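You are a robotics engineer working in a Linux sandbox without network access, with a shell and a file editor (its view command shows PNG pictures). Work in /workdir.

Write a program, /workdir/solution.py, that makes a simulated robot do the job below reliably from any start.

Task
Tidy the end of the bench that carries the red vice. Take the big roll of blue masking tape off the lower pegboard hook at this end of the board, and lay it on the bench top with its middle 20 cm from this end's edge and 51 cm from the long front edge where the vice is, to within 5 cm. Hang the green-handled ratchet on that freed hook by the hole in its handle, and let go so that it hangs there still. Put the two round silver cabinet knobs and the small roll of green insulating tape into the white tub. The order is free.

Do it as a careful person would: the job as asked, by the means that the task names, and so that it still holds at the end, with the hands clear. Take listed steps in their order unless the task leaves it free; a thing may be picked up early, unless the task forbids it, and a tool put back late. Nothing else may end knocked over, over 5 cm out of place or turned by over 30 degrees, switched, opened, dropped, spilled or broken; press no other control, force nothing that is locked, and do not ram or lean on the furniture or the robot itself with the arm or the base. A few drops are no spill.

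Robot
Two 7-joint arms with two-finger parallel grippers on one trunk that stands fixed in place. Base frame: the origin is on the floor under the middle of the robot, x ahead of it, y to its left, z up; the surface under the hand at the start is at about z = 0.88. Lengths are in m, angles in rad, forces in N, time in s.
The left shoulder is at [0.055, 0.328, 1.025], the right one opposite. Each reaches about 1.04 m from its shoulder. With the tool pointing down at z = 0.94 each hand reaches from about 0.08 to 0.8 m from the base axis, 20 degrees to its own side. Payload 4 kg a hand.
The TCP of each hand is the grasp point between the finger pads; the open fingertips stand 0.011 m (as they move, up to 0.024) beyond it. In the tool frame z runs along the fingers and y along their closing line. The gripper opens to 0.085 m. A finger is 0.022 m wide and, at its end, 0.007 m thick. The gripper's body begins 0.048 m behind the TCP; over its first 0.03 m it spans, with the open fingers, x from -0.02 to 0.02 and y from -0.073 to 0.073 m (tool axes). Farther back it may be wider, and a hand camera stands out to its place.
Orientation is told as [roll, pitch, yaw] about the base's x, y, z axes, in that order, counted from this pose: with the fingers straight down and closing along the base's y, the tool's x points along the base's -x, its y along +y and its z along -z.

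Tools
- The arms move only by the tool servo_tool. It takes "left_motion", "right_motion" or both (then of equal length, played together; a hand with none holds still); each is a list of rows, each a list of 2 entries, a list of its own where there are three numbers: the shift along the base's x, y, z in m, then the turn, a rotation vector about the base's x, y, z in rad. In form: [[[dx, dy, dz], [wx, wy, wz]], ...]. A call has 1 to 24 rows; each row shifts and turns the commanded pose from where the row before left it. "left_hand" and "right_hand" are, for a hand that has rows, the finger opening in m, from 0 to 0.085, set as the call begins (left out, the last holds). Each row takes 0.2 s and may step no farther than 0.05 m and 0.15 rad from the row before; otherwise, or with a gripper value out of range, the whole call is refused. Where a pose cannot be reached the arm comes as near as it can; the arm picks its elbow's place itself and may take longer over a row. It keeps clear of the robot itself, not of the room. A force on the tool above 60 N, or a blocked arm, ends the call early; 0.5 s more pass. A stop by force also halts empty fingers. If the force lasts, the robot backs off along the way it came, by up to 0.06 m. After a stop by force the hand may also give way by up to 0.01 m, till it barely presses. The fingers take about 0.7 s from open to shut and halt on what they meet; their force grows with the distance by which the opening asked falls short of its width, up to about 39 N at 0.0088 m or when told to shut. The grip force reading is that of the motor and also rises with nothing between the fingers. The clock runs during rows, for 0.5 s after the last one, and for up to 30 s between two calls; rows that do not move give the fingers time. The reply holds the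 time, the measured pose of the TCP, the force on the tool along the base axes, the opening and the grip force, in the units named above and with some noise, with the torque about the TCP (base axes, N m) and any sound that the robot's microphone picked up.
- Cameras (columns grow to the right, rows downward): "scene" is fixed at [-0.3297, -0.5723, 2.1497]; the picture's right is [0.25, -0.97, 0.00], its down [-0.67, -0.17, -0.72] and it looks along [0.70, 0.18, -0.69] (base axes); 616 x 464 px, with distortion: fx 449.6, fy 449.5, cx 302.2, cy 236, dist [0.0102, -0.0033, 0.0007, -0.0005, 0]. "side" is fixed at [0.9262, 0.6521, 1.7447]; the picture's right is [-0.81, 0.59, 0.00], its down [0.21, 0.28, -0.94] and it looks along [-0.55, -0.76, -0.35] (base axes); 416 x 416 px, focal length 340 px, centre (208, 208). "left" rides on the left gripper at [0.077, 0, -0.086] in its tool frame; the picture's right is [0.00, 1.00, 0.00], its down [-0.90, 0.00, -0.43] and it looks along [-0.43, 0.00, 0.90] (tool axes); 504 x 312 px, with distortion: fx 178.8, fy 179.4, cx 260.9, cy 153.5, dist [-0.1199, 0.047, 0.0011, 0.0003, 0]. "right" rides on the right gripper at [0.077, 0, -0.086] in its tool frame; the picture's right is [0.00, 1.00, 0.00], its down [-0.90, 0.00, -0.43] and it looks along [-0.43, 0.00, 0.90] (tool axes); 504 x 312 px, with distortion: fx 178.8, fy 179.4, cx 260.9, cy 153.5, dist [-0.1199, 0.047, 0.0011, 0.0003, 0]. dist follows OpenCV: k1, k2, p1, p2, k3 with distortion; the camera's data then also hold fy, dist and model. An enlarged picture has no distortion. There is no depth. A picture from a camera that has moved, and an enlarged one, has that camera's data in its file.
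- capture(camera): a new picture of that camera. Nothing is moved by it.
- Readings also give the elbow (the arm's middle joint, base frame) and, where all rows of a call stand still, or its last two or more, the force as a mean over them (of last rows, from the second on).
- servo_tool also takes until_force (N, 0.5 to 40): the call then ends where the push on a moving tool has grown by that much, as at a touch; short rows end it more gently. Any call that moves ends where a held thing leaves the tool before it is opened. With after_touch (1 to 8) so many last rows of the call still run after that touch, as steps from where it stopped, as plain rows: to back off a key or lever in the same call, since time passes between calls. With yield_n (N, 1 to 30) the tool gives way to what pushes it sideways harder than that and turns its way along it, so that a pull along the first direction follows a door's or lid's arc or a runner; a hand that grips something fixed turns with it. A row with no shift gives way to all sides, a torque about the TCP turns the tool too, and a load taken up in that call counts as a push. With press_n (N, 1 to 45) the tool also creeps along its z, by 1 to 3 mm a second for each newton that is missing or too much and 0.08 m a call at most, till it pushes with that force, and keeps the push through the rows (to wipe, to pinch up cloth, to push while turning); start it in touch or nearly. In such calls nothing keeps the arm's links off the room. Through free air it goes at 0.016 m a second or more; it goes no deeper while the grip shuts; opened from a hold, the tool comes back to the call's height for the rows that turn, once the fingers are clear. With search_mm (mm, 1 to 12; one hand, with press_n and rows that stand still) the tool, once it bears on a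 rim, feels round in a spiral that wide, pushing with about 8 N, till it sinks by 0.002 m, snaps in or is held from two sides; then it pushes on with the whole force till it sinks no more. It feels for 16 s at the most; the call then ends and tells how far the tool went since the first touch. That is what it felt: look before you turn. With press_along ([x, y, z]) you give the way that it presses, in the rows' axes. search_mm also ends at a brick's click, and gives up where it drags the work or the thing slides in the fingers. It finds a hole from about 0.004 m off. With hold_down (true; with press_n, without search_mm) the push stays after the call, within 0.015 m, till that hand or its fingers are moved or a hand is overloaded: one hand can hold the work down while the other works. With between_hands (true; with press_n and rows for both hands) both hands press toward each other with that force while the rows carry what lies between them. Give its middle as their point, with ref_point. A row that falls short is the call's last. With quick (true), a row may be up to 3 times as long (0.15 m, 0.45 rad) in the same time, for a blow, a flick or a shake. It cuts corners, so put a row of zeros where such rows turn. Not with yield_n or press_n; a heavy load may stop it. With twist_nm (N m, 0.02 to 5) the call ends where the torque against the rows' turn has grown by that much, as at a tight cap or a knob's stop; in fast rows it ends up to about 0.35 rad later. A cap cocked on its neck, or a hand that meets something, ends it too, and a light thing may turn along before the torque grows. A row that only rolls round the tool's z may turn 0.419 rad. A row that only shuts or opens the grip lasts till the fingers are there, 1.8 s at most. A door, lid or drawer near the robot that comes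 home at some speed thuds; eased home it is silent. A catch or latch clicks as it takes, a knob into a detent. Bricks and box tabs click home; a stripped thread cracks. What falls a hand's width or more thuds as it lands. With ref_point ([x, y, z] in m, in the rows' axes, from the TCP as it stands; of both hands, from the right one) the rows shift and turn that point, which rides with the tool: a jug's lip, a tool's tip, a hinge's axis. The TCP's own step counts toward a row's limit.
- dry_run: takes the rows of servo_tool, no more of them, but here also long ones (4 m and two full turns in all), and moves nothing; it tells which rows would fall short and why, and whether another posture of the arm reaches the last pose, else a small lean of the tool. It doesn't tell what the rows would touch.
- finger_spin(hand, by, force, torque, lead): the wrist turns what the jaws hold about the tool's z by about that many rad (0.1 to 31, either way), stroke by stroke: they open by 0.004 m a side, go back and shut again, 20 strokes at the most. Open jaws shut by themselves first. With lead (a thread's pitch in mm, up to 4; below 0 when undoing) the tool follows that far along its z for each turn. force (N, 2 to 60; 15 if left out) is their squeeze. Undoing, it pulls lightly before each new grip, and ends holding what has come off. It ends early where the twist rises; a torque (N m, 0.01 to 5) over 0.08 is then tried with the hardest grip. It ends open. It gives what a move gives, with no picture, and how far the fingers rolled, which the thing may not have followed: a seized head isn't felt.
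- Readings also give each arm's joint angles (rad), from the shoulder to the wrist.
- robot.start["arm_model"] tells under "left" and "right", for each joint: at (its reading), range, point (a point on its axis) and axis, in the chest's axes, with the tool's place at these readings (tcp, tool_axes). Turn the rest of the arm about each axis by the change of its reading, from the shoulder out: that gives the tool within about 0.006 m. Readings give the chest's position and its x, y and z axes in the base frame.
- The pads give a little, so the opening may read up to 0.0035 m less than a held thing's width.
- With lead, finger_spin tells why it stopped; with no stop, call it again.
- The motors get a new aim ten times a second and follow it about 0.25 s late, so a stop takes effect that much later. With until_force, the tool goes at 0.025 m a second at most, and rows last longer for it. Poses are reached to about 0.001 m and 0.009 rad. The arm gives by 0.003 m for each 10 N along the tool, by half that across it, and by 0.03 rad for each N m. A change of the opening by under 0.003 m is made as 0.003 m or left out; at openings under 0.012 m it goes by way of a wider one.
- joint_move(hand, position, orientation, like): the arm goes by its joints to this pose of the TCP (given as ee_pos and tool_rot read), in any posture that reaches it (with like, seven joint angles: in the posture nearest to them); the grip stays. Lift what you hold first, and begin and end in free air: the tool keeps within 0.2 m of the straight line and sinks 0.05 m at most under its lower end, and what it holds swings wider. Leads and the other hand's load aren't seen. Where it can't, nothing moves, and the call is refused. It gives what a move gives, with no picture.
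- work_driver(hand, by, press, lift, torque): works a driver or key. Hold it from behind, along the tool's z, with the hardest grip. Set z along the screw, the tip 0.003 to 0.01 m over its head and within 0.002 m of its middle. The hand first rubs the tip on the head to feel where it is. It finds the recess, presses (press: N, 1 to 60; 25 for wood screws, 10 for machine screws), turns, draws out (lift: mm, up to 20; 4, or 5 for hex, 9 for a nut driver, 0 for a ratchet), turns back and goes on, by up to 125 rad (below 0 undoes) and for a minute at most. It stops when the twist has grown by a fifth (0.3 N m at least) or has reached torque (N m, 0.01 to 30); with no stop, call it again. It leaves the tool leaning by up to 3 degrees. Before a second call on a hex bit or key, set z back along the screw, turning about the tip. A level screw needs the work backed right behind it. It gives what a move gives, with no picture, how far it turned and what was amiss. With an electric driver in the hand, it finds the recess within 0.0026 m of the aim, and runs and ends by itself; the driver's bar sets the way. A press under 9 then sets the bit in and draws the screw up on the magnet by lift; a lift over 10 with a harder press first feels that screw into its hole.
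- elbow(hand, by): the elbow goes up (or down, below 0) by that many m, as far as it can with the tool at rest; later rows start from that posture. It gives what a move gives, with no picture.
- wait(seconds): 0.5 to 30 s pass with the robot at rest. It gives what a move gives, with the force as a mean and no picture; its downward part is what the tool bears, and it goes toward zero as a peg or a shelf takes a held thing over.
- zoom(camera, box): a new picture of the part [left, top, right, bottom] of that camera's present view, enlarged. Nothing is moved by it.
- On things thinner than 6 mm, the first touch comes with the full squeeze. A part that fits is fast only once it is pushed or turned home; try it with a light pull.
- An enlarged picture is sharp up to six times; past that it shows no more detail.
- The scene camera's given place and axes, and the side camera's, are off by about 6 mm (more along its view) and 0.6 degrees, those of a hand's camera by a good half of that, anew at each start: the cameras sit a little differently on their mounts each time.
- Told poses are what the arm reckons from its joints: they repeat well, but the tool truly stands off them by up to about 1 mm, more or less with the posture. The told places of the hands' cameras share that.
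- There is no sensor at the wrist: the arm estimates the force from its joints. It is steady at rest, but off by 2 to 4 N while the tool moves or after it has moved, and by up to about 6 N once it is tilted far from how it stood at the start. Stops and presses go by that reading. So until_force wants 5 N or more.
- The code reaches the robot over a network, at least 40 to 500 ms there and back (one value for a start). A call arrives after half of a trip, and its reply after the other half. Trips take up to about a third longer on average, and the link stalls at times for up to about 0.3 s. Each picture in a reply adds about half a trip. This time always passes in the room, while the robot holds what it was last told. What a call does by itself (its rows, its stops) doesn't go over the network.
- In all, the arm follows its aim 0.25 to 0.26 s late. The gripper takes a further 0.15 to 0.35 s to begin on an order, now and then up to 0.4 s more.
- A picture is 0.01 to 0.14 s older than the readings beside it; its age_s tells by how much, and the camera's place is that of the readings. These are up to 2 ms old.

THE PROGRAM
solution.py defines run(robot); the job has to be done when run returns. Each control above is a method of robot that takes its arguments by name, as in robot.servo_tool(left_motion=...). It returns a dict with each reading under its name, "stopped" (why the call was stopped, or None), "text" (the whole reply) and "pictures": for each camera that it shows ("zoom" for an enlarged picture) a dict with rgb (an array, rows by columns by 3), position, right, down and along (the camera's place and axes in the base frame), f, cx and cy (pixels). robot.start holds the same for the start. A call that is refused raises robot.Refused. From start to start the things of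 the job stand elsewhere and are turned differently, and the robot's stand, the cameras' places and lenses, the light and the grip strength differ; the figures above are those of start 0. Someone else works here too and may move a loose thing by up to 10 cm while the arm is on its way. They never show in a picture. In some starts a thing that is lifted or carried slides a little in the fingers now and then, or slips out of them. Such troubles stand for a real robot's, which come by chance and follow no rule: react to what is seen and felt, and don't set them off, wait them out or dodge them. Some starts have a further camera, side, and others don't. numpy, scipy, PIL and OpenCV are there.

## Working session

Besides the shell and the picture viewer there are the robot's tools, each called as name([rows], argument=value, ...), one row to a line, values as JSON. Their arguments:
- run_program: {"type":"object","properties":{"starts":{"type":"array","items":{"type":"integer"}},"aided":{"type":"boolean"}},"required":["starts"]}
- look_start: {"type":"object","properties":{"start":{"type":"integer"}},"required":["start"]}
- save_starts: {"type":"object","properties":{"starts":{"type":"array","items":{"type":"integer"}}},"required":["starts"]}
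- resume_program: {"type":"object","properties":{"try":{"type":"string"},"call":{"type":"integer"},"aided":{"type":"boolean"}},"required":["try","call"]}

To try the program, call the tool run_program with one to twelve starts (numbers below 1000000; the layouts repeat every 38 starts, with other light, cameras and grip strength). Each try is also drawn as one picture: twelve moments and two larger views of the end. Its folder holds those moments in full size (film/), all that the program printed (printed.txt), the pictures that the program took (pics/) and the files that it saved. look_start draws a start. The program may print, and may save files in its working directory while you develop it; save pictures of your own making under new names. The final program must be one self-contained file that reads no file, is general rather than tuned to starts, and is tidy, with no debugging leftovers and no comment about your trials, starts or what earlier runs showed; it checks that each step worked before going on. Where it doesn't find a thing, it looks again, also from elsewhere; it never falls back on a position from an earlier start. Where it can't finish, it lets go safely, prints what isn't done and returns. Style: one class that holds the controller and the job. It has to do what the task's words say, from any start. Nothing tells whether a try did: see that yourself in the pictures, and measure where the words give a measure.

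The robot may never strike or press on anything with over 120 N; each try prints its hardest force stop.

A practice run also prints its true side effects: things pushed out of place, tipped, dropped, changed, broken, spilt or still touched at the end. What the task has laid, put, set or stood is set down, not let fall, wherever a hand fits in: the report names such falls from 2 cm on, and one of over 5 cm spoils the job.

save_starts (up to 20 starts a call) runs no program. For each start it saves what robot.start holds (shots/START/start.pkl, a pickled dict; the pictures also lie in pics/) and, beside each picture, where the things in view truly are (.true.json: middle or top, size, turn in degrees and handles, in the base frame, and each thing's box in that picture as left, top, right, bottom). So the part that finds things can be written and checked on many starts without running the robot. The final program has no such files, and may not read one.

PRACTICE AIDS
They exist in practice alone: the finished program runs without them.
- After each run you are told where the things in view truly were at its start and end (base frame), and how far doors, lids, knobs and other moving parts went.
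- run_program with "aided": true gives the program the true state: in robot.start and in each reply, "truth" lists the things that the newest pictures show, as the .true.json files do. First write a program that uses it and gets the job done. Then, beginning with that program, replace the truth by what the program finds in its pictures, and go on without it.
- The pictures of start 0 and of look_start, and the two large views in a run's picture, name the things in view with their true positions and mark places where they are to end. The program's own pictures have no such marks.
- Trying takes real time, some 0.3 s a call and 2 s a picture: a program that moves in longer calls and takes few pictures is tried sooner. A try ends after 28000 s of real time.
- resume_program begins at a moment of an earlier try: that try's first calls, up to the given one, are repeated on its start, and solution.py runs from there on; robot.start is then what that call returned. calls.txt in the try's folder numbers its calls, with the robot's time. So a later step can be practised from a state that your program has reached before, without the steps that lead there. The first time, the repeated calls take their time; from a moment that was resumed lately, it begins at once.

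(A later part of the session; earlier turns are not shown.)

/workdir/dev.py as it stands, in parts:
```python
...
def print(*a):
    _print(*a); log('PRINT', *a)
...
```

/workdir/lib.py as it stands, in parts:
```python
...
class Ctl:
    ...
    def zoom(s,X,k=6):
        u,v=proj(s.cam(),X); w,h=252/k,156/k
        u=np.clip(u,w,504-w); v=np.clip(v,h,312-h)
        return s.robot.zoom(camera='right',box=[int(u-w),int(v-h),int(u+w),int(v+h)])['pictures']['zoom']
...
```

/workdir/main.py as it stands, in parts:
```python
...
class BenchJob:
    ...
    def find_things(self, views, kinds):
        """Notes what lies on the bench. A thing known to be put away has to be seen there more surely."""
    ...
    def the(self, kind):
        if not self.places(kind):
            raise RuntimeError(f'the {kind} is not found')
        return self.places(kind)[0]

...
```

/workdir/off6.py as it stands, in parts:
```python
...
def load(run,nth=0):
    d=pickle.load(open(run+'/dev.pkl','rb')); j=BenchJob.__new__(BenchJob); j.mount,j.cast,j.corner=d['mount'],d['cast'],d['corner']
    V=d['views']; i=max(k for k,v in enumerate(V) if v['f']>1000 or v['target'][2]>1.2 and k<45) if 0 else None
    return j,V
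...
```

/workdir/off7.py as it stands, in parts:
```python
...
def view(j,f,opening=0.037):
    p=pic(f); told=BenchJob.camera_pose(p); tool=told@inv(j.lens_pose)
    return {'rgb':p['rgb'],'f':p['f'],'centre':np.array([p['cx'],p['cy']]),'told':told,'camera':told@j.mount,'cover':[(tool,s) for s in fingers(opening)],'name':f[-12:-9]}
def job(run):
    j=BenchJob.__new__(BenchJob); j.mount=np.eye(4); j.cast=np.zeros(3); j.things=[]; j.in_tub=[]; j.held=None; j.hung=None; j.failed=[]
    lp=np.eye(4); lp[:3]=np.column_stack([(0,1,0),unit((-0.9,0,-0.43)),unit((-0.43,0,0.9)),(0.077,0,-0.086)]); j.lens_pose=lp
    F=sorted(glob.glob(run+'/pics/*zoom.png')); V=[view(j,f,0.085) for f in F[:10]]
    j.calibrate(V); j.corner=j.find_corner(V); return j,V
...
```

run_program(starts=[260,261,262,263,264,265,266,267,268,269,270,271])

```text
start 260: the program ran to its end; ended at 1142 s after 470 calls; force stops 0; side effects: none; picture: runs/081_start260/film.png
truly, at the start (base frame, m): masking tape middle [0.402, -0.794, 1.591], turned -11.0 degrees; ratchet middle [0.523, -0.574, 0.896], turned 103.0 degrees; bottom right pegboard hook top [0.402, -0.761, 1.629], turned 180.0 degrees; insulating tape middle [0.699, -0.142, 0.889], turned 109.0 degrees; weighing tub inside top [0.604, -0.298, 0.883], turned 122.0 degrees; cabinet knob middle [0.272, -0.492, 0.892], turned -83.0 degrees; cabinet knob middle [0.421, -0.314, 0.892], turned 98.0 degrees; vice jaw middle [0.34, -0.097, 0.958], slid to 0.0 (shut 0.0, open 0.064); weighing tub middle [0.604, -0.298, 0.905], turned 122.0 degrees; vice screw handle middle [0.316, -0.007, 0.93], turned to 0.0 degrees (shut 0.0, open 3840.0); bench grinder wheels middle [0.77, -0.43, 1.005], turned to 0.0 degrees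 (shut 0.0, open 180.0)
truly, at the end (base frame, m): masking tape middle [0.399, -0.62, 0.892], turned -75.0 degrees; ratchet middle [0.39, -0.667, 1.573], turned 90.0 degrees; bottom right pegboard hook top [0.402, -0.761, 1.629], turned 180.0 degrees; insulating tape middle [0.601, -0.257, 0.893], turned 52.0 degrees; weighing tub inside top [0.601, -0.295, 0.883], turned 123.0 degrees; cabinet knob middle [0.587, -0.317, 0.896], turned 144.0 degrees; cabinet knob middle [0.639, -0.294, 0.896], turned -33.0 degrees; weighing tub middle [0.601, -0.295, 0.905], turned 123.0 degrees; vice jaw middle [0.34, -0.097, 0.958], slid to 0.0 (shut 0.0, open 0.064); bench grinder wheels middle [0.77, -0.43, 1.005], turned to 0.0 degrees (shut 0.0, open 180.0); vice screw handle middle [0.316, -0.007, 0.93], turned to 0.0 degrees (shut 0.0, open 3840.0); bench grinder switch middle [0.77, -0.355, 0.908], turned to -7.0 degrees (shut -7.0, open 7.0)
truly, parts that move: vice jaw slides from 0 (shut) to 64 (open) mm: 0 at the start, 0 to 0 on the way, 0 at the end; vice screw handle turns from 0 (shut) to 3840 (open) degrees: 0 at the start, 0 to 0 on the way, 0 at the end; bench grinder wheels turns from 0 (shut) to 180 (open) degrees: 0 at the start, 0 to 0 on the way, 0 at the end; bench grinder switch turns from -7 (shut) to 7 (open) degrees: -7 at the start, -7 to -7 on the way, -7 at the end
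Trouble: the tape slipped from the fingers.
Trouble: the tape is not found.
Trouble: the tape is not found.
Trouble: the knob slipped from the fingers.
Trouble: the knob slipped from the fingers.
Trouble: something is in the way of the knob.
Trouble: the knob is not seen where it was set down.
The job is done.

start 261: the program ran to its end; ended at 333 s after 143 calls; force stops 0; side effects: none; picture: runs/081_start261/film.png
truly, at the start (base frame, m): masking tape middle [0.402, -0.844, 1.591], turned -11.0 degrees; ratchet middle [0.467, -0.6, 0.896], turned 14.0 degrees; bottom right pegboard hook top [0.402, -0.811, 1.629], turned 180.0 degrees; insulating tape middle [0.5, -0.212, 0.889], turned 124.0 degrees; weighing tub inside top [0.465, -0.395, 0.883], turned -36.0 degrees; cabinet knob middle [0.315, -0.475, 0.892], turned -125.0 degrees; cabinet knob middle [0.319, -0.359, 0.892], turned -97.0 degrees; weighing tub middle [0.465, -0.395, 0.905], turned -36.0 degrees; vice jaw middle [0.34, -0.147, 0.958], slid to 0.0 (shut 0.0, open 0.064); vice screw handle middle [0.316, -0.057, 0.93], turned to 0.0 degrees (shut 0.0, open 3840.0); bench grinder wheels middle [0.77, -0.48, 1.005], turned to 0.0 degrees (shut 0.0, open 180.0)
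truly, at the end (base frame, m): masking tape middle [0.399, -0.67, 0.892], turned -74.0 degrees; ratchet middle [0.388, -0.717, 1.573], turned 92.0 degrees; bottom right pegboard hook top [0.402, -0.811, 1.629], turned 180.0 degrees; insulating tape middle [0.436, -0.394, 0.893], turned 49.0 degrees; weighing tub inside top [0.465, -0.395, 0.883], turned -36.0 degrees; cabinet knob middle [0.483, -0.37, 0.896], turned -177.0 degrees; cabinet knob middle [0.487, -0.427, 0.896], turned -34.0 degrees; weighing tub middle [0.465, -0.395, 0.905], turned -36.0 degrees; vice jaw middle [0.34, -0.147, 0.958], slid to 0.0 (shut 0.0, open 0.064); bench grinder wheels middle [0.77, -0.48, 1.005], turned to 0.0 degrees (shut 0.0, open 180.0); vice screw handle middle [0.316, -0.057, 0.93], turned to 0.0 degrees (shut 0.0, open 3840.0); bench grinder switch middle [0.77, -0.405, 0.908], turned to -7.0 degrees (shut -7.0, open 7.0)
truly, parts that move: vice jaw slides from 0 (shut) to 64 (open) mm: 0 at the start, 0 to 0 on the way, 0 at the end; vice screw handle turns from 0 (shut) to 3840 (open) degrees: 0 at the start, 0 to 0 on the way, 0 at the end; bench grinder wheels turns from 0 (shut) to 180 (open) degrees: 0 at the start, 0 to 0 on the way, 0 at the end; bench grinder switch turns from -7 (shut) to 7 (open) degrees: -7 at the start, -7 to -7 on the way, -7 at the end
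The job is done.

start 262: the program ran to its end; ended at 342 s after 144 calls; force stops 0; side effects: none; picture: runs/081_start262/film.png
truly, at the start (base frame, m): masking tape middle [0.402, -0.794, 1.591], turned -11.0 degrees; ratchet middle [0.301, -0.548, 0.896], turned 7.0 degrees; bottom right pegboard hook top [0.402, -0.761, 1.629], turned 180.0 degrees; insulating tape middle [0.459, -0.24, 0.889], turned 68.0 degrees; weighing tub inside top [0.49, -0.499, 0.883], turned -112.0 degrees; cabinet knob middle [0.264, -0.325, 0.892], turned -101.0 degrees; cabinet knob middle [0.261, -0.403, 0.892], turned 78.0 degrees; vice jaw middle [0.34, -0.097, 0.958], slid to 0.0 (shut 0.0, open 0.064); weighing tub middle [0.49, -0.499, 0.905], turned -112.0 degrees; vice screw handle middle [0.316, -0.007, 0.93], turned to 0.0 degrees (shut 0.0, open 3840.0); bench grinder wheels middle [0.77, -0.43, 1.005], turned to 0.0 degrees (shut 0.0, open 180.0)
truly, at the end (base frame, m): masking tape middle [0.397, -0.618, 0.892], turned -16.0 degrees; ratchet middle [0.391, -0.667, 1.573], turned 90.0 degrees; bottom right pegboard hook top [0.402, -0.761, 1.629], turned 180.0 degrees; insulating tape middle [0.487, -0.469, 0.893], turned 74.0 degrees; weighing tub inside top [0.49, -0.499, 0.883], turned -112.0 degrees; cabinet knob middle [0.464, -0.522, 0.896], turned -125.0 degrees; cabinet knob middle [0.506, -0.526, 0.896], turned 100.0 degrees; weighing tub middle [0.49, -0.499, 0.905], turned -112.0 degrees; vice jaw middle [0.34, -0.097, 0.958], slid to 0.0 (shut 0.0, open 0.064); bench grinder wheels middle [0.77, -0.43, 1.005], turned to 0.0 degrees (shut 0.0, open 180.0); vice screw handle middle [0.316, -0.007, 0.93], turned to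 0.0 degrees (shut 0.0, open 3840.0); bench grinder switch middle [0.77, -0.355, 0.908], turned to -7.0 degrees (shut -7.0, open 7.0)
truly, parts that move: vice jaw slides from 0 (shut) to 64 (open) mm: 0 at the start, 0 to 0 on the way, 0 at the end; vice screw handle turns from 0 (shut) to 3840 (open) degrees: 0 at the start, 0 to 0 on the way, 0 at the end; bench grinder wheels turns from 0 (shut) to 180 (open) degrees: 0 at the start, 0 to 0 on the way, 0 at the end; bench grinder switch turns from -7 (shut) to 7 (open) degrees: -7 at the start, -7 to -7 on the way, -7 at the end
The job is done.

start 263: the program ran to its end; ended at 406 s after 172 calls; force stops 0; side effects: none; picture: runs/081_start263/film.png
truly, at the start (base frame, m): masking tape middle [0.452, -0.844, 1.591], turned -11.0 degrees; ratchet middle [0.484, -0.59, 0.896], turned -22.0 degrees; bottom right pegboard hook top [0.452, -0.811, 1.629], turned 180.0 degrees; insulating tape middle [0.634, -0.211, 0.889], turned 20.0 degrees; weighing tub inside top [0.576, -0.365, 0.883], turned -157.0 degrees; cabinet knob middle [0.517, -0.222, 0.892], turned -5.0 degrees; cabinet knob middle [0.356, -0.484, 0.892], turned 158.0 degrees; vice jaw middle [0.39, -0.147, 0.958], slid to 0.0 (shut 0.0, open 0.064); weighing tub middle [0.576, -0.365, 0.905], turned -157.0 degrees; vice screw handle middle [0.366, -0.057, 0.93], turned to 0.0 degrees (shut 0.0, open 3840.0)
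truly, at the end (base frame, m): masking tape middle [0.448, -0.669, 0.892], turned -73.0 degrees; ratchet middle [0.44, -0.717, 1.573], turned 91.0 degrees; bottom right pegboard hook top [0.452, -0.811, 1.629], turned 180.0 degrees; insulating tape middle [0.596, -0.342, 0.893], turned -8.0 degrees; weighing tub inside top [0.576, -0.365, 0.883], turned -157.0 degrees; cabinet knob middle [0.542, -0.372, 0.896], turned 75.0 degrees; cabinet knob middle [0.571, -0.398, 0.896], turned 163.0 degrees; weighing tub middle [0.576, -0.365, 0.905], turned -157.0 degrees; vice jaw middle [0.39, -0.147, 0.958], slid to 0.0 (shut 0.0, open 0.064); vice screw handle middle [0.366, -0.057, 0.93], turned to 0.0 degrees (shut 0.0, open 3840.0); bench grinder wheels middle [0.82, -0.48, 1.005], turned to 0.0 degrees (shut 0.0, open 180.0)
truly, parts that move: vice jaw slides from 0 (shut) to 64 (open) mm: 0 at the start, 0 to 0 on the way, 0 at the end; vice screw handle turns from 0 (shut) to 3840 (open) degrees: 0 at the start, 0 to 0 on the way, 0 at the end; bench grinder wheels turns from 0 (shut) to 180 (open) degrees: 0 at the start, 0 to 0 on the way, 0 at the end; bench grinder switch turns from -7 (shut) to 7 (open) degrees: -7 at the start, -7 to -7 on the way, -7 at the end
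Trouble: the fingers did not shut on the knob.
The job is done.

start 264: the program ran to its end; ended at 536 s after 212 calls; force stops 0; side effects: none; picture: runs/081_start264/film.png
truly, at the start (base frame, m): masking tape middle [0.402, -0.794, 1.591], turned -11.0 degrees; ratchet middle [0.443, -0.544, 0.896], turned 178.0 degrees; bottom right pegboard hook top [0.402, -0.761, 1.629], turned 180.0 degrees; insulating tape middle [0.232, -0.165, 0.889], turned -160.0 degrees; weighing tub inside top [0.427, -0.369, 0.883], turned 110.0 degrees; cabinet knob middle [0.295, -0.539, 0.892], turned -10.0 degrees; cabinet knob middle [0.287, -0.481, 0.892], turned -101.0 degrees; weighing tub middle [0.427, -0.369, 0.905], turned 109.0 degrees; vice jaw middle [0.34, -0.097, 0.958], slid to 0.0 (shut 0.0, open 0.064); vice screw handle middle [0.316, -0.007, 0.93], turned to 0.0 degrees (shut 0.0, open 3840.0); bench grinder wheels middle [0.77, -0.43, 1.005], turned to 0.0 degrees (shut 0.0, open 180.0)
truly, at the end (base frame, m): masking tape middle [0.4, -0.622, 0.892], turned -77.0 degrees; ratchet middle [0.39, -0.667, 1.573], turned 91.0 degrees; bottom right pegboard hook top [0.402, -0.761, 1.629], turned 180.0 degrees; insulating tape middle [0.435, -0.341, 0.893], turned -115.0 degrees; weighing tub inside top [0.427, -0.369, 0.883], turned 109.0 degrees; cabinet knob middle [0.398, -0.382, 0.896], turned 111.0 degrees; cabinet knob middle [0.45, -0.393, 0.896], turned -95.0 degrees; weighing tub middle [0.427, -0.369, 0.905], turned 109.0 degrees; vice jaw middle [0.34, -0.097, 0.958], slid to 0.0 (shut 0.0, open 0.064); bench grinder wheels middle [0.77, -0.43, 1.005], turned to 0.0 degrees (shut 0.0, open 180.0); vice screw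 handle middle [0.316, -0.007, 0.93], turned to 0.0 degrees (shut 0.0, open 3840.0); bench grinder switch middle [0.77, -0.355, 0.908], turned to -7.0 degrees (shut -7.0, open 7.0)
truly, parts that move: vice jaw slides from 0 (shut) to 64 (open) mm: 0 at the start, 0 to 0 on the way, 0 at the end; vice screw handle turns from 0 (shut) to 3840 (open) degrees: 0 at the start, 0 to 0 on the way, 0 at the end; bench grinder wheels turns from 0 (shut) to 180 (open) degrees: 0 at the start, 0 to 0 on the way, 0 at the end; bench grinder switch turns from -7 (shut) to 7 (open) degrees: -7 at the start, -7 to -7 on the way, -7 at the end
Trouble: the fingers did not shut on the knob.
Trouble: the ratchet slipped from the fingers.
The job is done.

start 265: the program ran to its end; ended at 449 s after 171 calls; force stops 0; side effects: none; picture: runs/081_start265/film.png
truly, at the start (base frame, m): masking tape middle [0.402, -0.794, 1.591], turned -11.0 degrees; ratchet middle [0.349, -0.564, 0.896], turned 1.0 degrees; bottom right pegboard hook top [0.402, -0.761, 1.629], turned 180.0 degrees; insulating tape middle [0.549, -0.146, 0.889], turned -103.0 degrees; weighing tub inside top [0.494, -0.35, 0.883], turned -73.0 degrees; cabinet knob middle [0.248, -0.28, 0.892], turned 84.0 degrees; cabinet knob middle [0.504, -0.478, 0.892], turned -155.0 degrees; weighing tub middle [0.494, -0.35, 0.905], turned -73.0 degrees; vice jaw middle [0.34, -0.097, 0.958], slid to 0.0 (shut 0.0, open 0.064); vice screw handle middle [0.316, -0.007, 0.93], turned to 0.0 degrees (shut 0.0, open 3840.0); bench grinder wheels middle [0.77, -0.43, 1.005], turned to 0.0 degrees (shut 0.0, open 180.0)
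truly, at the end (base frame, m): masking tape middle [0.399, -0.62, 0.892], turned -76.0 degrees; ratchet middle [0.39, -0.667, 1.573], turned 91.0 degrees; bottom right pegboard hook top [0.402, -0.761, 1.629], turned 180.0 degrees; insulating tape middle [0.489, -0.381, 0.893], turned -55.0 degrees; weighing tub inside top [0.494, -0.35, 0.883], turned -73.0 degrees; cabinet knob middle [0.516, -0.318, 0.896], turned 94.0 degrees; cabinet knob middle [0.477, -0.317, 0.896], turned -148.0 degrees; weighing tub middle [0.494, -0.35, 0.905], turned -73.0 degrees; vice jaw middle [0.34, -0.097, 0.958], slid to 0.0 (shut 0.0, open 0.064); bench grinder wheels middle [0.77, -0.43, 1.005], turned to 0.0 degrees (shut 0.0, open 180.0); vice screw handle middle [0.316, -0.007, 0.93], turned to 0.0 degrees (shut 0.0, open 3840.0); bench grinder switch middle [0.77, -0.355, 0.908], turned to -7.0 degrees (shut -7.0, open 7.0)
truly, parts that move: vice jaw slides from 0 (shut) to 64 (open) mm: 0 at the start, 0 to 0 on the way, 0 at the end; vice screw handle turns from 0 (shut) to 3840 (open) degrees: 0 at the start, 0 to 0 on the way, 0 at the end; bench grinder wheels turns from 0 (shut) to 180 (open) degrees: 0 at the start, 0 to 0 on the way, 0 at the end; bench grinder switch turns from -7 (shut) to 7 (open) degrees: -7 at the start, -7 to -7 on the way, -7 at the end
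Trouble: the fingers did not shut on the tape.
The job is done.

start 266: the program ran to its end; ended at 451 s after 171 calls; force stops 0; side effects: none; picture: runs/081_start266/film.png
truly, at the start (base frame, m): masking tape middle [0.402, -0.794, 1.591], turned -11.0 degrees; ratchet middle [0.469, -0.521, 0.896], turned 169.0 degrees; bottom right pegboard hook top [0.402, -0.761, 1.629], turned 180.0 degrees; insulating tape middle [0.371, -0.331, 0.889], turned -139.0 degrees; weighing tub inside top [0.5, -0.383, 0.883], turned -84.0 degrees; cabinet knob middle [0.448, -0.197, 0.892], turned 44.0 degrees; cabinet knob middle [0.223, -0.349, 0.892], turned 155.0 degrees; weighing tub middle [0.5, -0.383, 0.905], turned -84.0 degrees; vice jaw middle [0.34, -0.097, 0.958], slid to 0.0 (shut 0.0, open 0.064); vice screw handle middle [0.316, -0.007, 0.93], turned to 0.0 degrees (shut 0.0, open 3840.0); bench grinder wheels middle [0.77, -0.43, 1.005], turned to 0.0 degrees (shut 0.0, open 180.0)
truly, at the end (base frame, m): 
truly, parts that move: vice jaw slides from 0 (shut) to 64 (open) mm: 0 at the start, 0 to 0 on the way, 0 at the end; vice screw handle turns from 0 (shut) to 3840 (open) degrees: 0 at the start, 0 to 0 on the way, 0 at the end; bench grinder wheels turns from 0 (shut) to 180 (open) degrees: 0 at the start, 0 to 0 on the way, 0 at the end; bench grinder switch turns from -7 (shut) to 7 (open) degrees: -7 at the start, -7 to -7 on the way, -7 at the end
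Trouble: the fingers did not shut on the knob.
The job is done.

start 267: the program ran to its end; ended at 430 s after 170 calls; force stops 0; side effects: none; picture: runs/081_start267/film.png
truly, at the start (base frame, m): masking tape middle [0.402, -0.794, 1.591], turned -11.0 degrees; ratchet middle [0.396, -0.448, 0.896], turned 44.0 degrees; bottom right pegboard hook top [0.402, -0.761, 1.629], turned 180.0 degrees; insulating tape middle [0.438, -0.289, 0.889], turned -11.0 degrees; weighing tub inside top [0.643, -0.212, 0.883], turned -114.0 degrees; cabinet knob middle [0.345, -0.33, 0.892], turned -28.0 degrees; cabinet knob middle [0.451, -0.172, 0.892], turned -45.0 degrees; vice jaw middle [0.34, -0.097, 0.958], slid to 0.0 (shut 0.0, open 0.064); weighing tub middle [0.643, -0.212, 0.905], turned -114.0 degrees; vice screw handle middle [0.316, -0.007, 0.93], turned to 0.0 degrees (shut 0.0, open 3840.0); bench grinder wheels middle [0.77, -0.43, 1.005], turned to 0.0 degrees (shut 0.0, open 180.0)
truly, at the end (base frame, m): masking tape middle [0.399, -0.62, 0.892], turned -74.0 degrees; ratchet middle [0.389, -0.666, 1.574], turned 91.0 degrees; bottom right pegboard hook top [0.402, -0.761, 1.629], turned 180.0 degrees; insulating tape middle [0.62, -0.229, 0.893], turned -4.0 degrees; weighing tub inside top [0.643, -0.212, 0.883], turned -114.0 degrees; cabinet knob middle [0.671, -0.224, 0.896], turned 29.0 degrees; cabinet knob middle [0.655, -0.176, 0.896], turned -96.0 degrees; vice jaw middle [0.34, -0.097, 0.958], slid to 0.0 (shut 0.0, open 0.064); weighing tub middle [0.643, -0.212, 0.905], turned -114.0 degrees; bench grinder wheels middle [0.77, -0.43, 1.005], turned to 0.0 degrees (shut 0.0, open 180.0); vice screw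 handle middle [0.316, -0.007, 0.93], turned to 0.0 degrees (shut 0.0, open 3840.0); bench grinder switch middle [0.77, -0.355, 0.908], turned to -7.0 degrees (shut -7.0, open 7.0)
truly, parts that move: vice jaw slides from 0 (shut) to 64 (open) mm: 0 at the start, 0 to 0 on the way, 0 at the end; vice screw handle turns from 0 (shut) to 3840 (open) degrees: 0 at the start, 0 to 0 on the way, 0 at the end; bench grinder wheels turns from 0 (shut) to 180 (open) degrees: 0 at the start, 0 to 0 on the way, 0 at the end; bench grinder switch turns from -7 (shut) to 7 (open) degrees: -7 at the start, -7 to -7 on the way, -7 at the end
Trouble: the knob slipped from the fingers.
The job is done.

start 268: the program ran to its end; ended at 539 s after 227 calls; force stops 0; side effects: none; picture: runs/081_start268/film.png
truly, at the start (base frame, m): masking tape middle [0.402, -0.794, 1.591], turned -11.0 degrees; ratchet middle [0.49, -0.507, 0.896], turned 170.0 degrees; bottom right pegboard hook top [0.402, -0.761, 1.629], turned 180.0 degrees; insulating tape middle [0.498, -0.139, 0.889], turned 90.0 degrees; weighing tub inside top [0.461, -0.271, 0.883], turned 89.0 degrees; cabinet knob middle [0.406, -0.387, 0.892], turned -47.0 degrees; cabinet knob middle [0.278, -0.393, 0.892], turned 160.0 degrees; weighing tub middle [0.461, -0.271, 0.905], turned 89.0 degrees; vice jaw middle [0.34, -0.097, 0.958], slid to 0.0 (shut 0.0, open 0.064); vice screw handle middle [0.316, -0.007, 0.93], turned to 0.0 degrees (shut 0.0, open 3840.0); bench grinder wheels middle [0.77, -0.43, 1.005], turned to 0.0 degrees (shut 0.0, open 180.0)
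truly, at the end (base frame, m): masking tape middle [0.398, -0.619, 0.892], turned -73.0 degrees; ratchet middle [0.389, -0.667, 1.573], turned 91.0 degrees; bottom right pegboard hook top [0.402, -0.761, 1.629], turned 180.0 degrees; insulating tape middle [0.445, -0.296, 0.893], turned 106.0 degrees; weighing tub inside top [0.461, -0.271, 0.883], turned 89.0 degrees; cabinet knob middle [0.451, -0.235, 0.896], turned -75.0 degrees; cabinet knob middle [0.49, -0.254, 0.896], turned -141.0 degrees; weighing tub middle [0.461, -0.271, 0.905], turned 89.0 degrees; vice jaw middle [0.34, -0.097, 0.958], slid to 0.0 (shut 0.0, open 0.064); bench grinder wheels middle [0.77, -0.43, 1.005], turned to 0.0 degrees (shut 0.0, open 180.0); vice screw handle middle [0.316, -0.007, 0.93], turned to 0.0 degrees (shut 0.0, open 3840.0); bench grinder switch middle [0.77, -0.355, 0.908], turned to -7.0 degrees (shut -7.0, open 7.0)
truly, parts that move: vice jaw slides from 0 (shut) to 64 (open) mm: 0 at the start, 0 to 0 on the way, 0 at the end; vice screw handle turns from 0 (shut) to 3840 (open) degrees: 0 at the start, 0 to 0 on the way, 0 at the end; bench grinder wheels turns from 0 (shut) to 180 (open) degrees: 0 at the start, 0 to 0 on the way, 0 at the end; bench grinder switch turns from -7 (shut) to 7 (open) degrees: -7 at the start, -7 to -7 on the way, -7 at the end
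Trouble: the fingers did not shut on the knob.
Trouble: the ratchet slipped from the fingers.
Trouble: the ratchet slipped from the fingers.
The job is done.

start 269: the program ran to its end; ended at 334 s after 143 calls; force stops 0; side effects: none; picture: runs/081_start269/film.png
truly, at the start (base frame, m): masking tape middle [0.452, -0.844, 1.591], turned -11.0 degrees; ratchet middle [0.569, -0.563, 0.896], turned 174.0 degrees; bottom right pegboard hook top [0.452, -0.811, 1.629], turned 180.0 degrees; insulating tape middle [0.605, -0.369, 0.889], turned -24.0 degrees; weighing tub inside top [0.675, -0.234, 0.883], turned -179.0 degrees; cabinet knob middle [0.487, -0.228, 0.892], turned -162.0 degrees; cabinet knob middle [0.296, -0.624, 0.892], turned -156.0 degrees; vice jaw middle [0.39, -0.147, 0.958], slid to 0.0 (shut 0.0, open 0.064); vice screw handle middle [0.366, -0.057, 0.93], turned to 0.0 degrees (shut 0.0, open 3840.0); weighing tub middle [0.675, -0.234, 0.905], turned -179.0 degrees
truly, at the end (base frame, m): masking tape middle [0.448, -0.67, 0.892], turned -72.0 degrees; ratchet middle [0.44, -0.717, 1.573], turned 91.0 degrees; bottom right pegboard hook top [0.452, -0.811, 1.629], turned 180.0 degrees; insulating tape middle [0.649, -0.251, 0.893], turned -144.0 degrees; weighing tub inside top [0.675, -0.234, 0.883], turned -179.0 degrees; cabinet knob middle [0.674, -0.206, 0.896], turned 123.0 degrees; cabinet knob middle [0.709, -0.243, 0.896], turned -63.0 degrees; vice jaw middle [0.39, -0.147, 0.958], slid to 0.0 (shut 0.0, open 0.064); weighing tub middle [0.675, -0.234, 0.905], turned -179.0 degrees; vice screw handle middle [0.366, -0.057, 0.93], turned to 0.0 degrees (shut 0.0, open 3840.0); bench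 grinder wheels middle [0.82, -0.48, 1.005], turned to 0.0 degrees (shut 0.0, open 180.0)
truly, parts that move: vice jaw slides from 0 (shut) to 64 (open) mm: 0 at the start, 0 to 0 on the way, 0 at the end; vice screw handle turns from 0 (shut) to 3840 (open) degrees: 0 at the start, 0 to 0 on the way, 0 at the end; bench grinder wheels turns from 0 (shut) to 180 (open) degrees: 0 at the start, 0 to 0 on the way, 0 at the end; bench grinder switch turns from -7 (shut) to 7 (open) degrees: -7 at the start, -7 to -7 on the way, -7 at the end
The job is done.

start 270: the program ran to its end; ended at 504 s after 199 calls; force stops 0; side effects: none; picture: runs/081_start270/film.png
truly, at the start (base frame, m): masking tape middle [0.402, -0.794, 1.591], turned -11.0 degrees; ratchet middle [0.439, -0.361, 0.896], turned -135.0 degrees; bottom right pegboard hook top [0.402, -0.761, 1.629], turned 180.0 degrees; insulating tape middle [0.599, -0.154, 0.889], turned -118.0 degrees; weighing tub inside top [0.753, -0.268, 0.883], turned 97.0 degrees; cabinet knob middle [0.231, -0.399, 0.892], turned 2.0 degrees; cabinet knob middle [0.225, -0.304, 0.892], turned -5.0 degrees; vice jaw middle [0.34, -0.097, 0.958], slid to 0.0 (shut 0.0, open 0.064); vice screw handle middle [0.316, -0.007, 0.93], turned to 0.0 degrees (shut 0.0, open 3840.0); bench grinder wheels middle [0.77, -0.43, 1.005], turned to 0.0 degrees (shut 0.0, open 180.0); weighing tub middle [0.753, -0.268, 0.905], turned 97.0 degrees
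truly, at the end (base frame, m): 
truly, parts that move: vice jaw slides from 0 (shut) to 64 (open) mm: 0 at the start, 0 to 0 on the way, 0 at the end; vice screw handle turns from 0 (shut) to 3840 (open) degrees: 0 at the start, 0 to 0 on the way, 0 at the end; bench grinder wheels turns from 0 (shut) to 180 (open) degrees: 0 at the start, 0 to 0 on the way, 0 at the end; bench grinder switch turns from -7 (shut) to 7 (open) degrees: -7 at the start, -7 to -7 on the way, -7 at the end
Trouble: the fingers did not shut on the tape.
Trouble: the knob slipped from the fingers.
The job is done.

start 271: the program ran to its end; ended at 361 s after 143 calls; force stops 0; side effects: none; picture: runs/081_start271/film.png
truly, at the start (base frame, m): masking tape middle [0.402, -0.794, 1.591], turned -11.0 degrees; ratchet middle [0.545, -0.515, 0.896], turned 28.0 degrees; bottom right pegboard hook top [0.402, -0.761, 1.629], turned 180.0 degrees; insulating tape middle [0.61, -0.148, 0.889], turned -99.0 degrees; weighing tub inside top [0.51, -0.286, 0.883], turned -106.0 degrees; cabinet knob middle [0.431, -0.173, 0.892], turned 84.0 degrees; cabinet knob middle [0.254, -0.299, 0.892], turned -80.0 degrees; weighing tub middle [0.51, -0.286, 0.905], turned -106.0 degrees; vice jaw middle [0.34, -0.097, 0.958], slid to 0.0 (shut 0.0, open 0.064); vice screw handle middle [0.316, -0.007, 0.93], turned to 0.0 degrees (shut 0.0, open 3840.0); bench grinder wheels middle [0.77, -0.43, 1.005], turned to 0.0 degrees (shut 0.0, open 180.0)
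truly, at the end (base frame, m): masking tape middle [0.399, -0.619, 0.892], turned -74.0 degrees; ratchet middle [0.39, -0.667, 1.573], turned 91.0 degrees; bottom right pegboard hook top [0.402, -0.761, 1.629], turned 180.0 degrees; insulating tape middle [0.49, -0.305, 0.893], turned -87.0 degrees; weighing tub inside top [0.51, -0.286, 0.883], turned -107.0 degrees; cabinet knob middle [0.505, -0.25, 0.896], turned -1.0 degrees; cabinet knob middle [0.54, -0.272, 0.896], turned -78.0 degrees; weighing tub middle [0.51, -0.286, 0.905], turned -107.0 degrees; vice jaw middle [0.34, -0.097, 0.958], slid to 0.0 (shut 0.0, open 0.064); bench grinder wheels middle [0.77, -0.43, 1.005], turned to 0.0 degrees (shut 0.0, open 180.0); vice screw handle middle [0.316, -0.007, 0.93], turned to 0.0 degrees (shut 0.0, open 3840.0); bench grinder switch middle [0.77, -0.355, 0.908], turned to -7.0 degrees (shut -7.0, open 7.0)
truly, parts that move: vice jaw slides from 0 (shut) to 64 (open) mm: 0 at the start, 0 to 0 on the way, 0 at the end; vice screw handle turns from 0 (shut) to 3840 (open) degrees: 0 at the start, 0 to 0 on the way, 0 at the end; bench grinder wheels turns from 0 (shut) to 180 (open) degrees: 0 at the start, 0 to 0 on the way, 0 at the end; bench grinder switch turns from -7 (shut) to 7 (open) degrees: -7 at the start, -7 to -7 on the way, -7 at the end
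The job is done.
```

View /workdir/runs/081_start266/film.png

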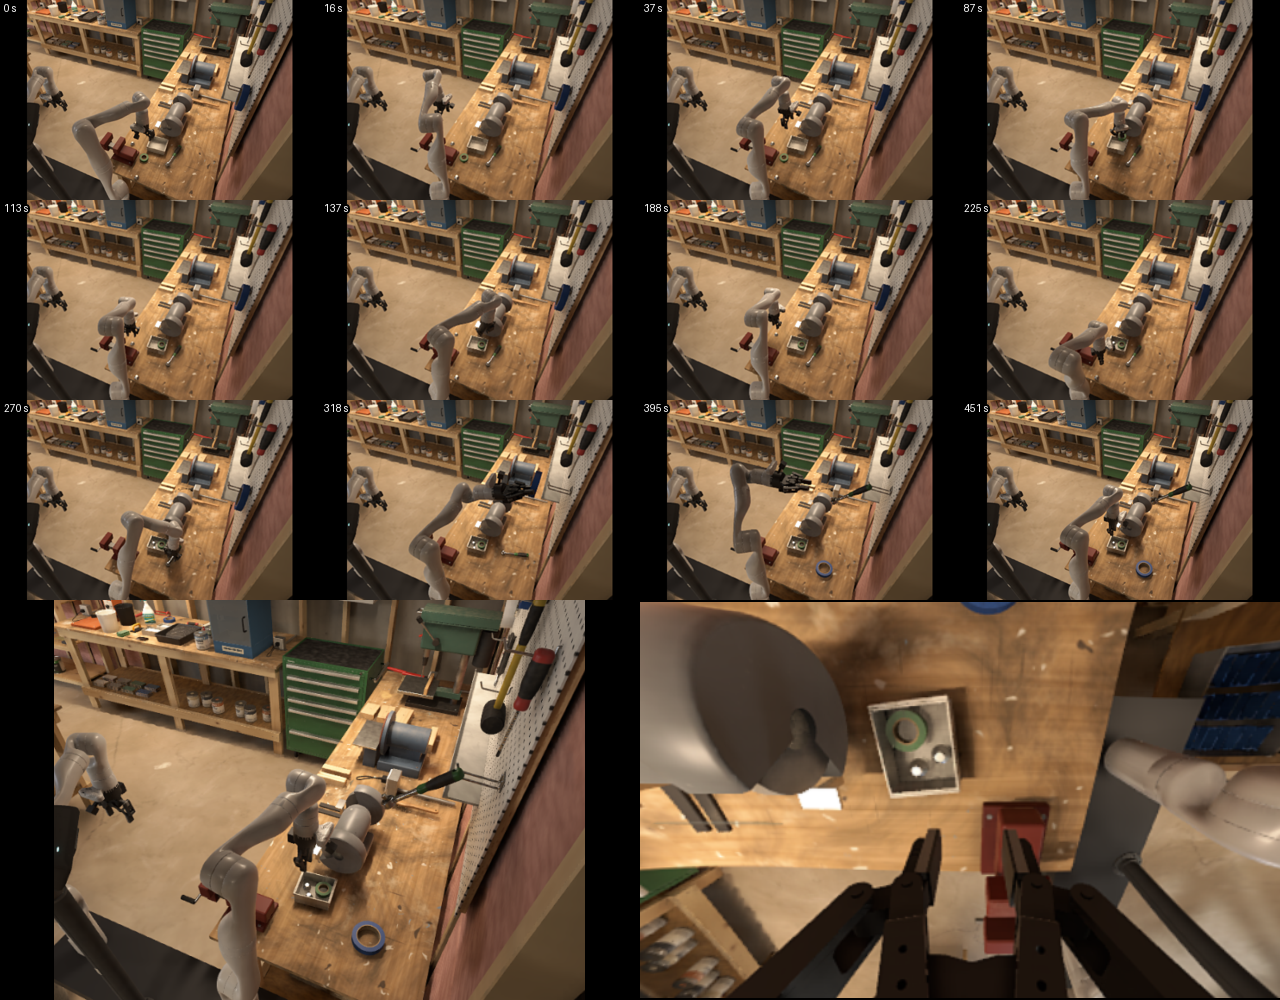

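View /workdir/runs/081_start270/film.png

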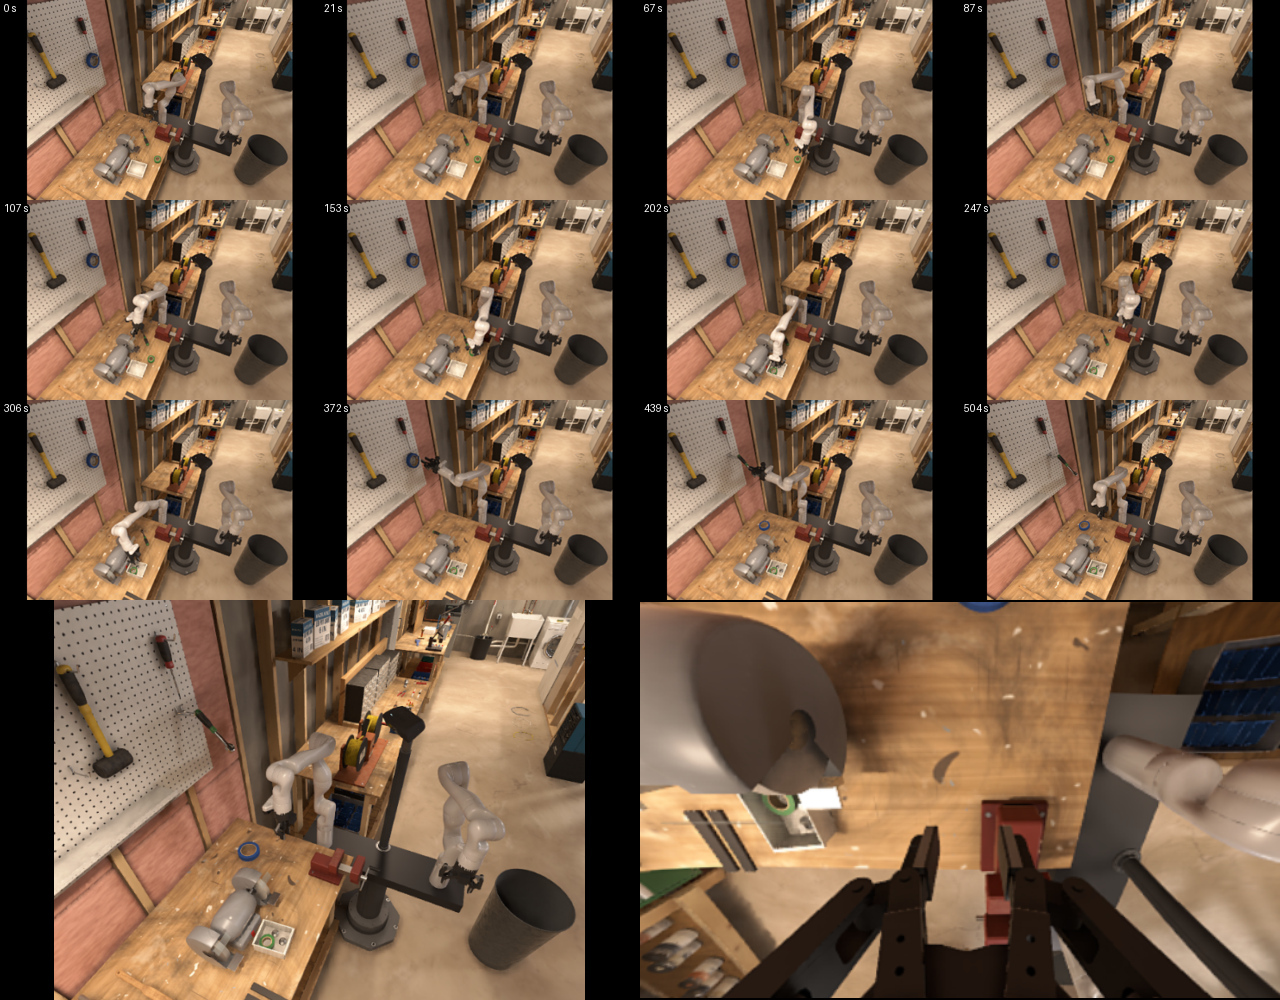

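View /workdir/runs/081_start260/film.png

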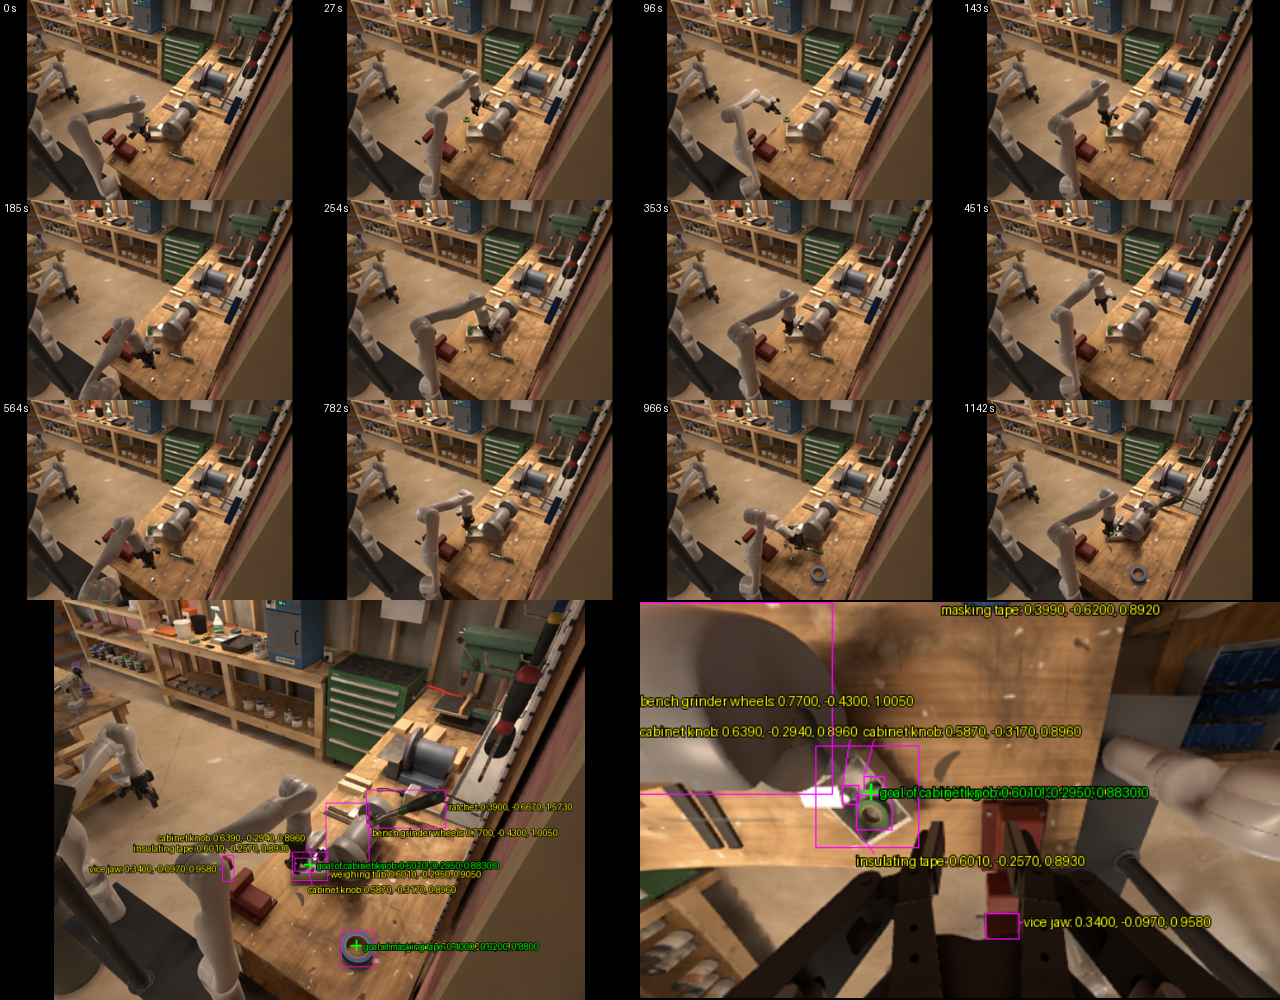

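```bash
cd /workdir; ls runs/081_start260/pics | wc -l; ls runs/081_start266/pics | tail -24; ls runs/081_start270/pics | tail -24; cat off7.py; head -5 runs/081_start260/calls.txt | cut -c1-200
```

```text
400
177_zoom.json
177_zoom.png
180_zoom.json
180_zoom.png
184_zoom.json
184_zoom.png
186_zoom.json
186_zoom.png
189_zoom.json
189_zoom.png
191_zoom.json
191_zoom.png
193_zoom.json
193_zoom.png
195_zoom.json
195_zoom.png
197_zoom.json
197_zoom.png
199_zoom.json
199_zoom.png
201_zoom.json
201_zoom.png
203_zoom.json
203_zoom.png
204_zoom.json
204_zoom.png
206_zoom.json
206_zoom.png
211_zoom.json
211_zoom.png
213_zoom.json
213_zoom.png
215_zoom.json
215_zoom.png
217_zoom.json
217_zoom.png
219_zoom.json
219_zoom.png
221_zoom.json
221_zoom.png
223_zoom.json
223_zoom.png
225_zoom.json
225_zoom.png
227_zoom.json
227_zoom.png
229_zoom.json
229_zoom.png
# offline job from a final-form run's pics
import json,glob,cv2,numpy as np,sys
from main import *
def pic(f):
    p=json.load(open(f[:-4]+'.json')); p['rgb']=cv2.imread(f)[...,::-1].copy(); return p
def view(j,f,opening=0.037):
    p=pic(f); told=BenchJob.camera_pose(p); tool=told@inv(j.lens_pose)
    return {'rgb':p['rgb'],'f':p['f'],'centre':np.array([p['cx'],p['cy']]),'told':told,'camera':told@j.mount,'cover':[(tool,s) for s in fingers(opening)],'name':f[-12:-9]}
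def job(run):
    j=BenchJob.__new__(BenchJob); j.mount=np.eye(4); j.cast=np.zeros(3); j.things=[]; j.in_tub=[]; j.held=None; j.hung=None; j.failed=[]
    lp=np.eye(4); lp[:3]=np.column_stack([(0,1,0),unit((-0.9,0,-0.43)),unit((-0.43,0,0.9)),(0.077,0,-0.086)]); j.lens_pose=lp
    F=sorted(glob.glob(run+'/pics/*zoom.png')); V=[view(j,f,0.085) for f in F[:10]]
    j.calibrate(V); j.corner=j.find_corner(V); return j,V
if __name__=='__main__':
    run='runs/076_start251'; j,V=job(run); j.find_things(V,COUNTS); print(j.corner,[(k,p[:3,3].round(3)) for k,p in j.things])
    for names in ((252,255,257,259),(284,286,289,291)):
        W=[view(j,run+'/pics/%03d_zoom.png'%n) for n in names]
        for n in range(1,5):
            sc,tub=j.refine(W[:n],'tub',j.the('tub'))
            for kind,span in (('knob',(0.048,0.038)),('fallen knob',(0.048,0.038))):
                print(n,kind,[(round(float(s),2),((inv(tub)@p)[:2,3]*1000).round().tolist()) for s,p in j.match(W[:n],kind,tub@pose(TUB_FLOOR*UP),span,0.001,count=4)])
1 5.2 s joint_move
2 9.8 s servo_tool
3 9.9 s zoom
4 14.4 s servo_tool
5 14.5 s zoom
```

```bash
cd /workdir && cat > t10.py <<'E'
from off7 import *
for s in (266,270):
    run='runs/081_start%d'%s; j,V=job(run); F=sorted(glob.glob(run+'/pics/*zoom.png'))
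    W=[view(j,f,0.036) for f in F[-10:]]; j.find_things(W,['tub','roll'])
    r=j.the('roll')[:3,3]; print(s,'corner',j.corner.round(3),'roll',r.round(3),'from end %.3f from front %.3f'%(r[0]-j.corner[0],j.corner[1]-r[1]),'tub',j.the('tub')[:3,3].round(3))
E
python3 t10.py; python3 - <<'E'
import glob,json,numpy as np
F=sorted(glob.glob('/workdir/runs/081_start260/pics/*zoom.json'))
for f in F[:75]:
    p=json.load(open(f)); print(f[-13:-10],np.round(p['position'],2).tolist(),round(p['f']),end=' | ')
E
echo; ls runs/081_start270/pics | tail -40 | grep png | tr '\n' ' '
```

```text
266 corner [ 0.201 -0.111  0.88 ] roll [ 0.399 -0.618  0.88 ] from end 0.198 from front 0.507 tub [ 0.5   -0.383  0.88 ]
270 corner [ 0.201 -0.111  0.88 ] roll [ 0.399 -0.62   0.88 ] from end 0.198 from front 0.509 tub [ 0.752 -0.268  0.88 ]
004 [0.46, -0.4, 1.27] 330 | 007 [0.46, -0.22, 1.27] 330 | 009 [0.3, -0.22, 1.27] 330 | 011 [0.3, -0.4, 1.27] 330 | 014 [0.3, -0.58, 1.27] 330 | 016 [0.44, -0.57, 1.27] 330 | 018 [0.56, -0.55, 1.27] 330 | 021 [0.6, -0.4, 1.27] 330 | 023 [0.61, -0.22, 1.27] 330 | 025 [0.46, -0.4, 1.27] 330 | 029 [0.55, -0.2, 1.1] 334 | 035 [0.6, -0.29, 1.27] 505 | 038 [0.67, -0.1, 1.11] 514 | 049 [0.46, -0.4, 1.27] 330 | 052 [0.46, -0.22, 1.27] 330 | 054 [0.3, -0.22, 1.27] 330 | 056 [0.3, -0.4, 1.27] 330 | 058 [0.3, -0.58, 1.27] 330 | 061 [0.44, -0.57, 1.27] 330 | 063 [0.56, -0.55, 1.27] 330 | 065 [0.6, -0.4, 1.27] 330 | 067 [0.61, -0.22, 1.27] 330 | 070 [0.46, -0.4, 1.27] 330 | 073 [0.6, -0.29, 1.27] 504 | 075 [0.52, -0.19, 1.27] 504 | 078 [0.61, -0.16, 1.27] 504 | 080 [0.48, -0.35, 1.27] 504 | 083 [0.54, -0.3, 1.27] 330 | 085 [0.62, -0.12, 1.27] 330 | 087 [0.44, -0.12, 1.27] 330 | 089 [0.24, -0.3, 1.27] 330 | 092 [0.26, -0.54, 1.27] 330 | 094 [0.42, -0.54, 1.27] 330 | 096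 [0.56, -0.56, 1.27] 330 | 099 [0.6, -0.29, 1.27] 504 | 101 [0.52, -0.19, 1.27] 504 | 103 [0.61, -0.16, 1.27] 504 | 106 [0.48, -0.35, 1.27] 504 | 110 [0.46, -0.4, 1.27] 330 | 113 [0.46, -0.22, 1.27] 330 | 115 [0.3, -0.22, 1.27] 330 | 117 [0.3, -0.4, 1.27] 330 | 119 [0.3, -0.58, 1.27] 330 | 122 [0.44, -0.57, 1.27] 330 | 124 [0.56, -0.55, 1.27] 330 | 126 [0.6, -0.4, 1.27] 330 | 128 [0.61, -0.22, 1.27] 330 | 130 [0.46, -0.4, 1.27] 330 | 133 [0.6, -0.29, 1.27] 505 | 135 [0.52, -0.19, 1.27] 505 | 137 [0.61, -0.16, 1.27] 505 | 139 [0.48, -0.35, 1.27] 505 | 142 [0.54, -0.3, 1.27] 330 | 144 [0.62, -0.12, 1.27] 330 | 146 [0.44, -0.12, 1.27] 330 | 148 [0.24, -0.3, 1.27] 330 | 150 [0.26, -0.54, 1.27] 330 | 152 [0.42, -0.54, 1.27] 330 | 154 [0.56, -0.56, 1.27] 330 | 157 [0.6, -0.29, 1.27] 505 | 159 [0.52, -0.19, 1.27] 505 | 161 [0.61, -0.16, 1.27] 505 | 163 [0.48, -0.35, 1.27] 505 | 168 [0.46, -0.4, 1.27] 330 | 170 [0.46, -0.22, 1.27] 330 | 172 [0.3, -0.22, 1.27] 330 | 174 [0.3, -0.4, 1.27] 330 | 176 [0.3, -0.58, 1.27] 330 | 179 [0.44, -0.57, 1.27] 330 | 181 [0.56, -0.55, 1.27] 330 | 183 [0.6, -0.4, 1.27] 330 | 185 [0.61, -0.22, 1.27] 330 | 187 [0.46, -0.4, 1.27] 330 | 190 [0.6, -0.29, 1.27] 504 | 192 [0.52, -0.19, 1.27] 505 | 
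179_zoom.png 181_zoom.png 183_zoom.png 184_zoom.png 187_zoom.png 191_zoom.png 196_zoom.png 199_zoom.png 204_zoom.png 206_zoom.png 211_zoom.png 213_zoom.png 215_zoom.png 217_zoom.png 219_zoom.png 221_zoom.png 223_zoom.png 225_zoom.png 227_zoom.png 229_zoom.png 
```

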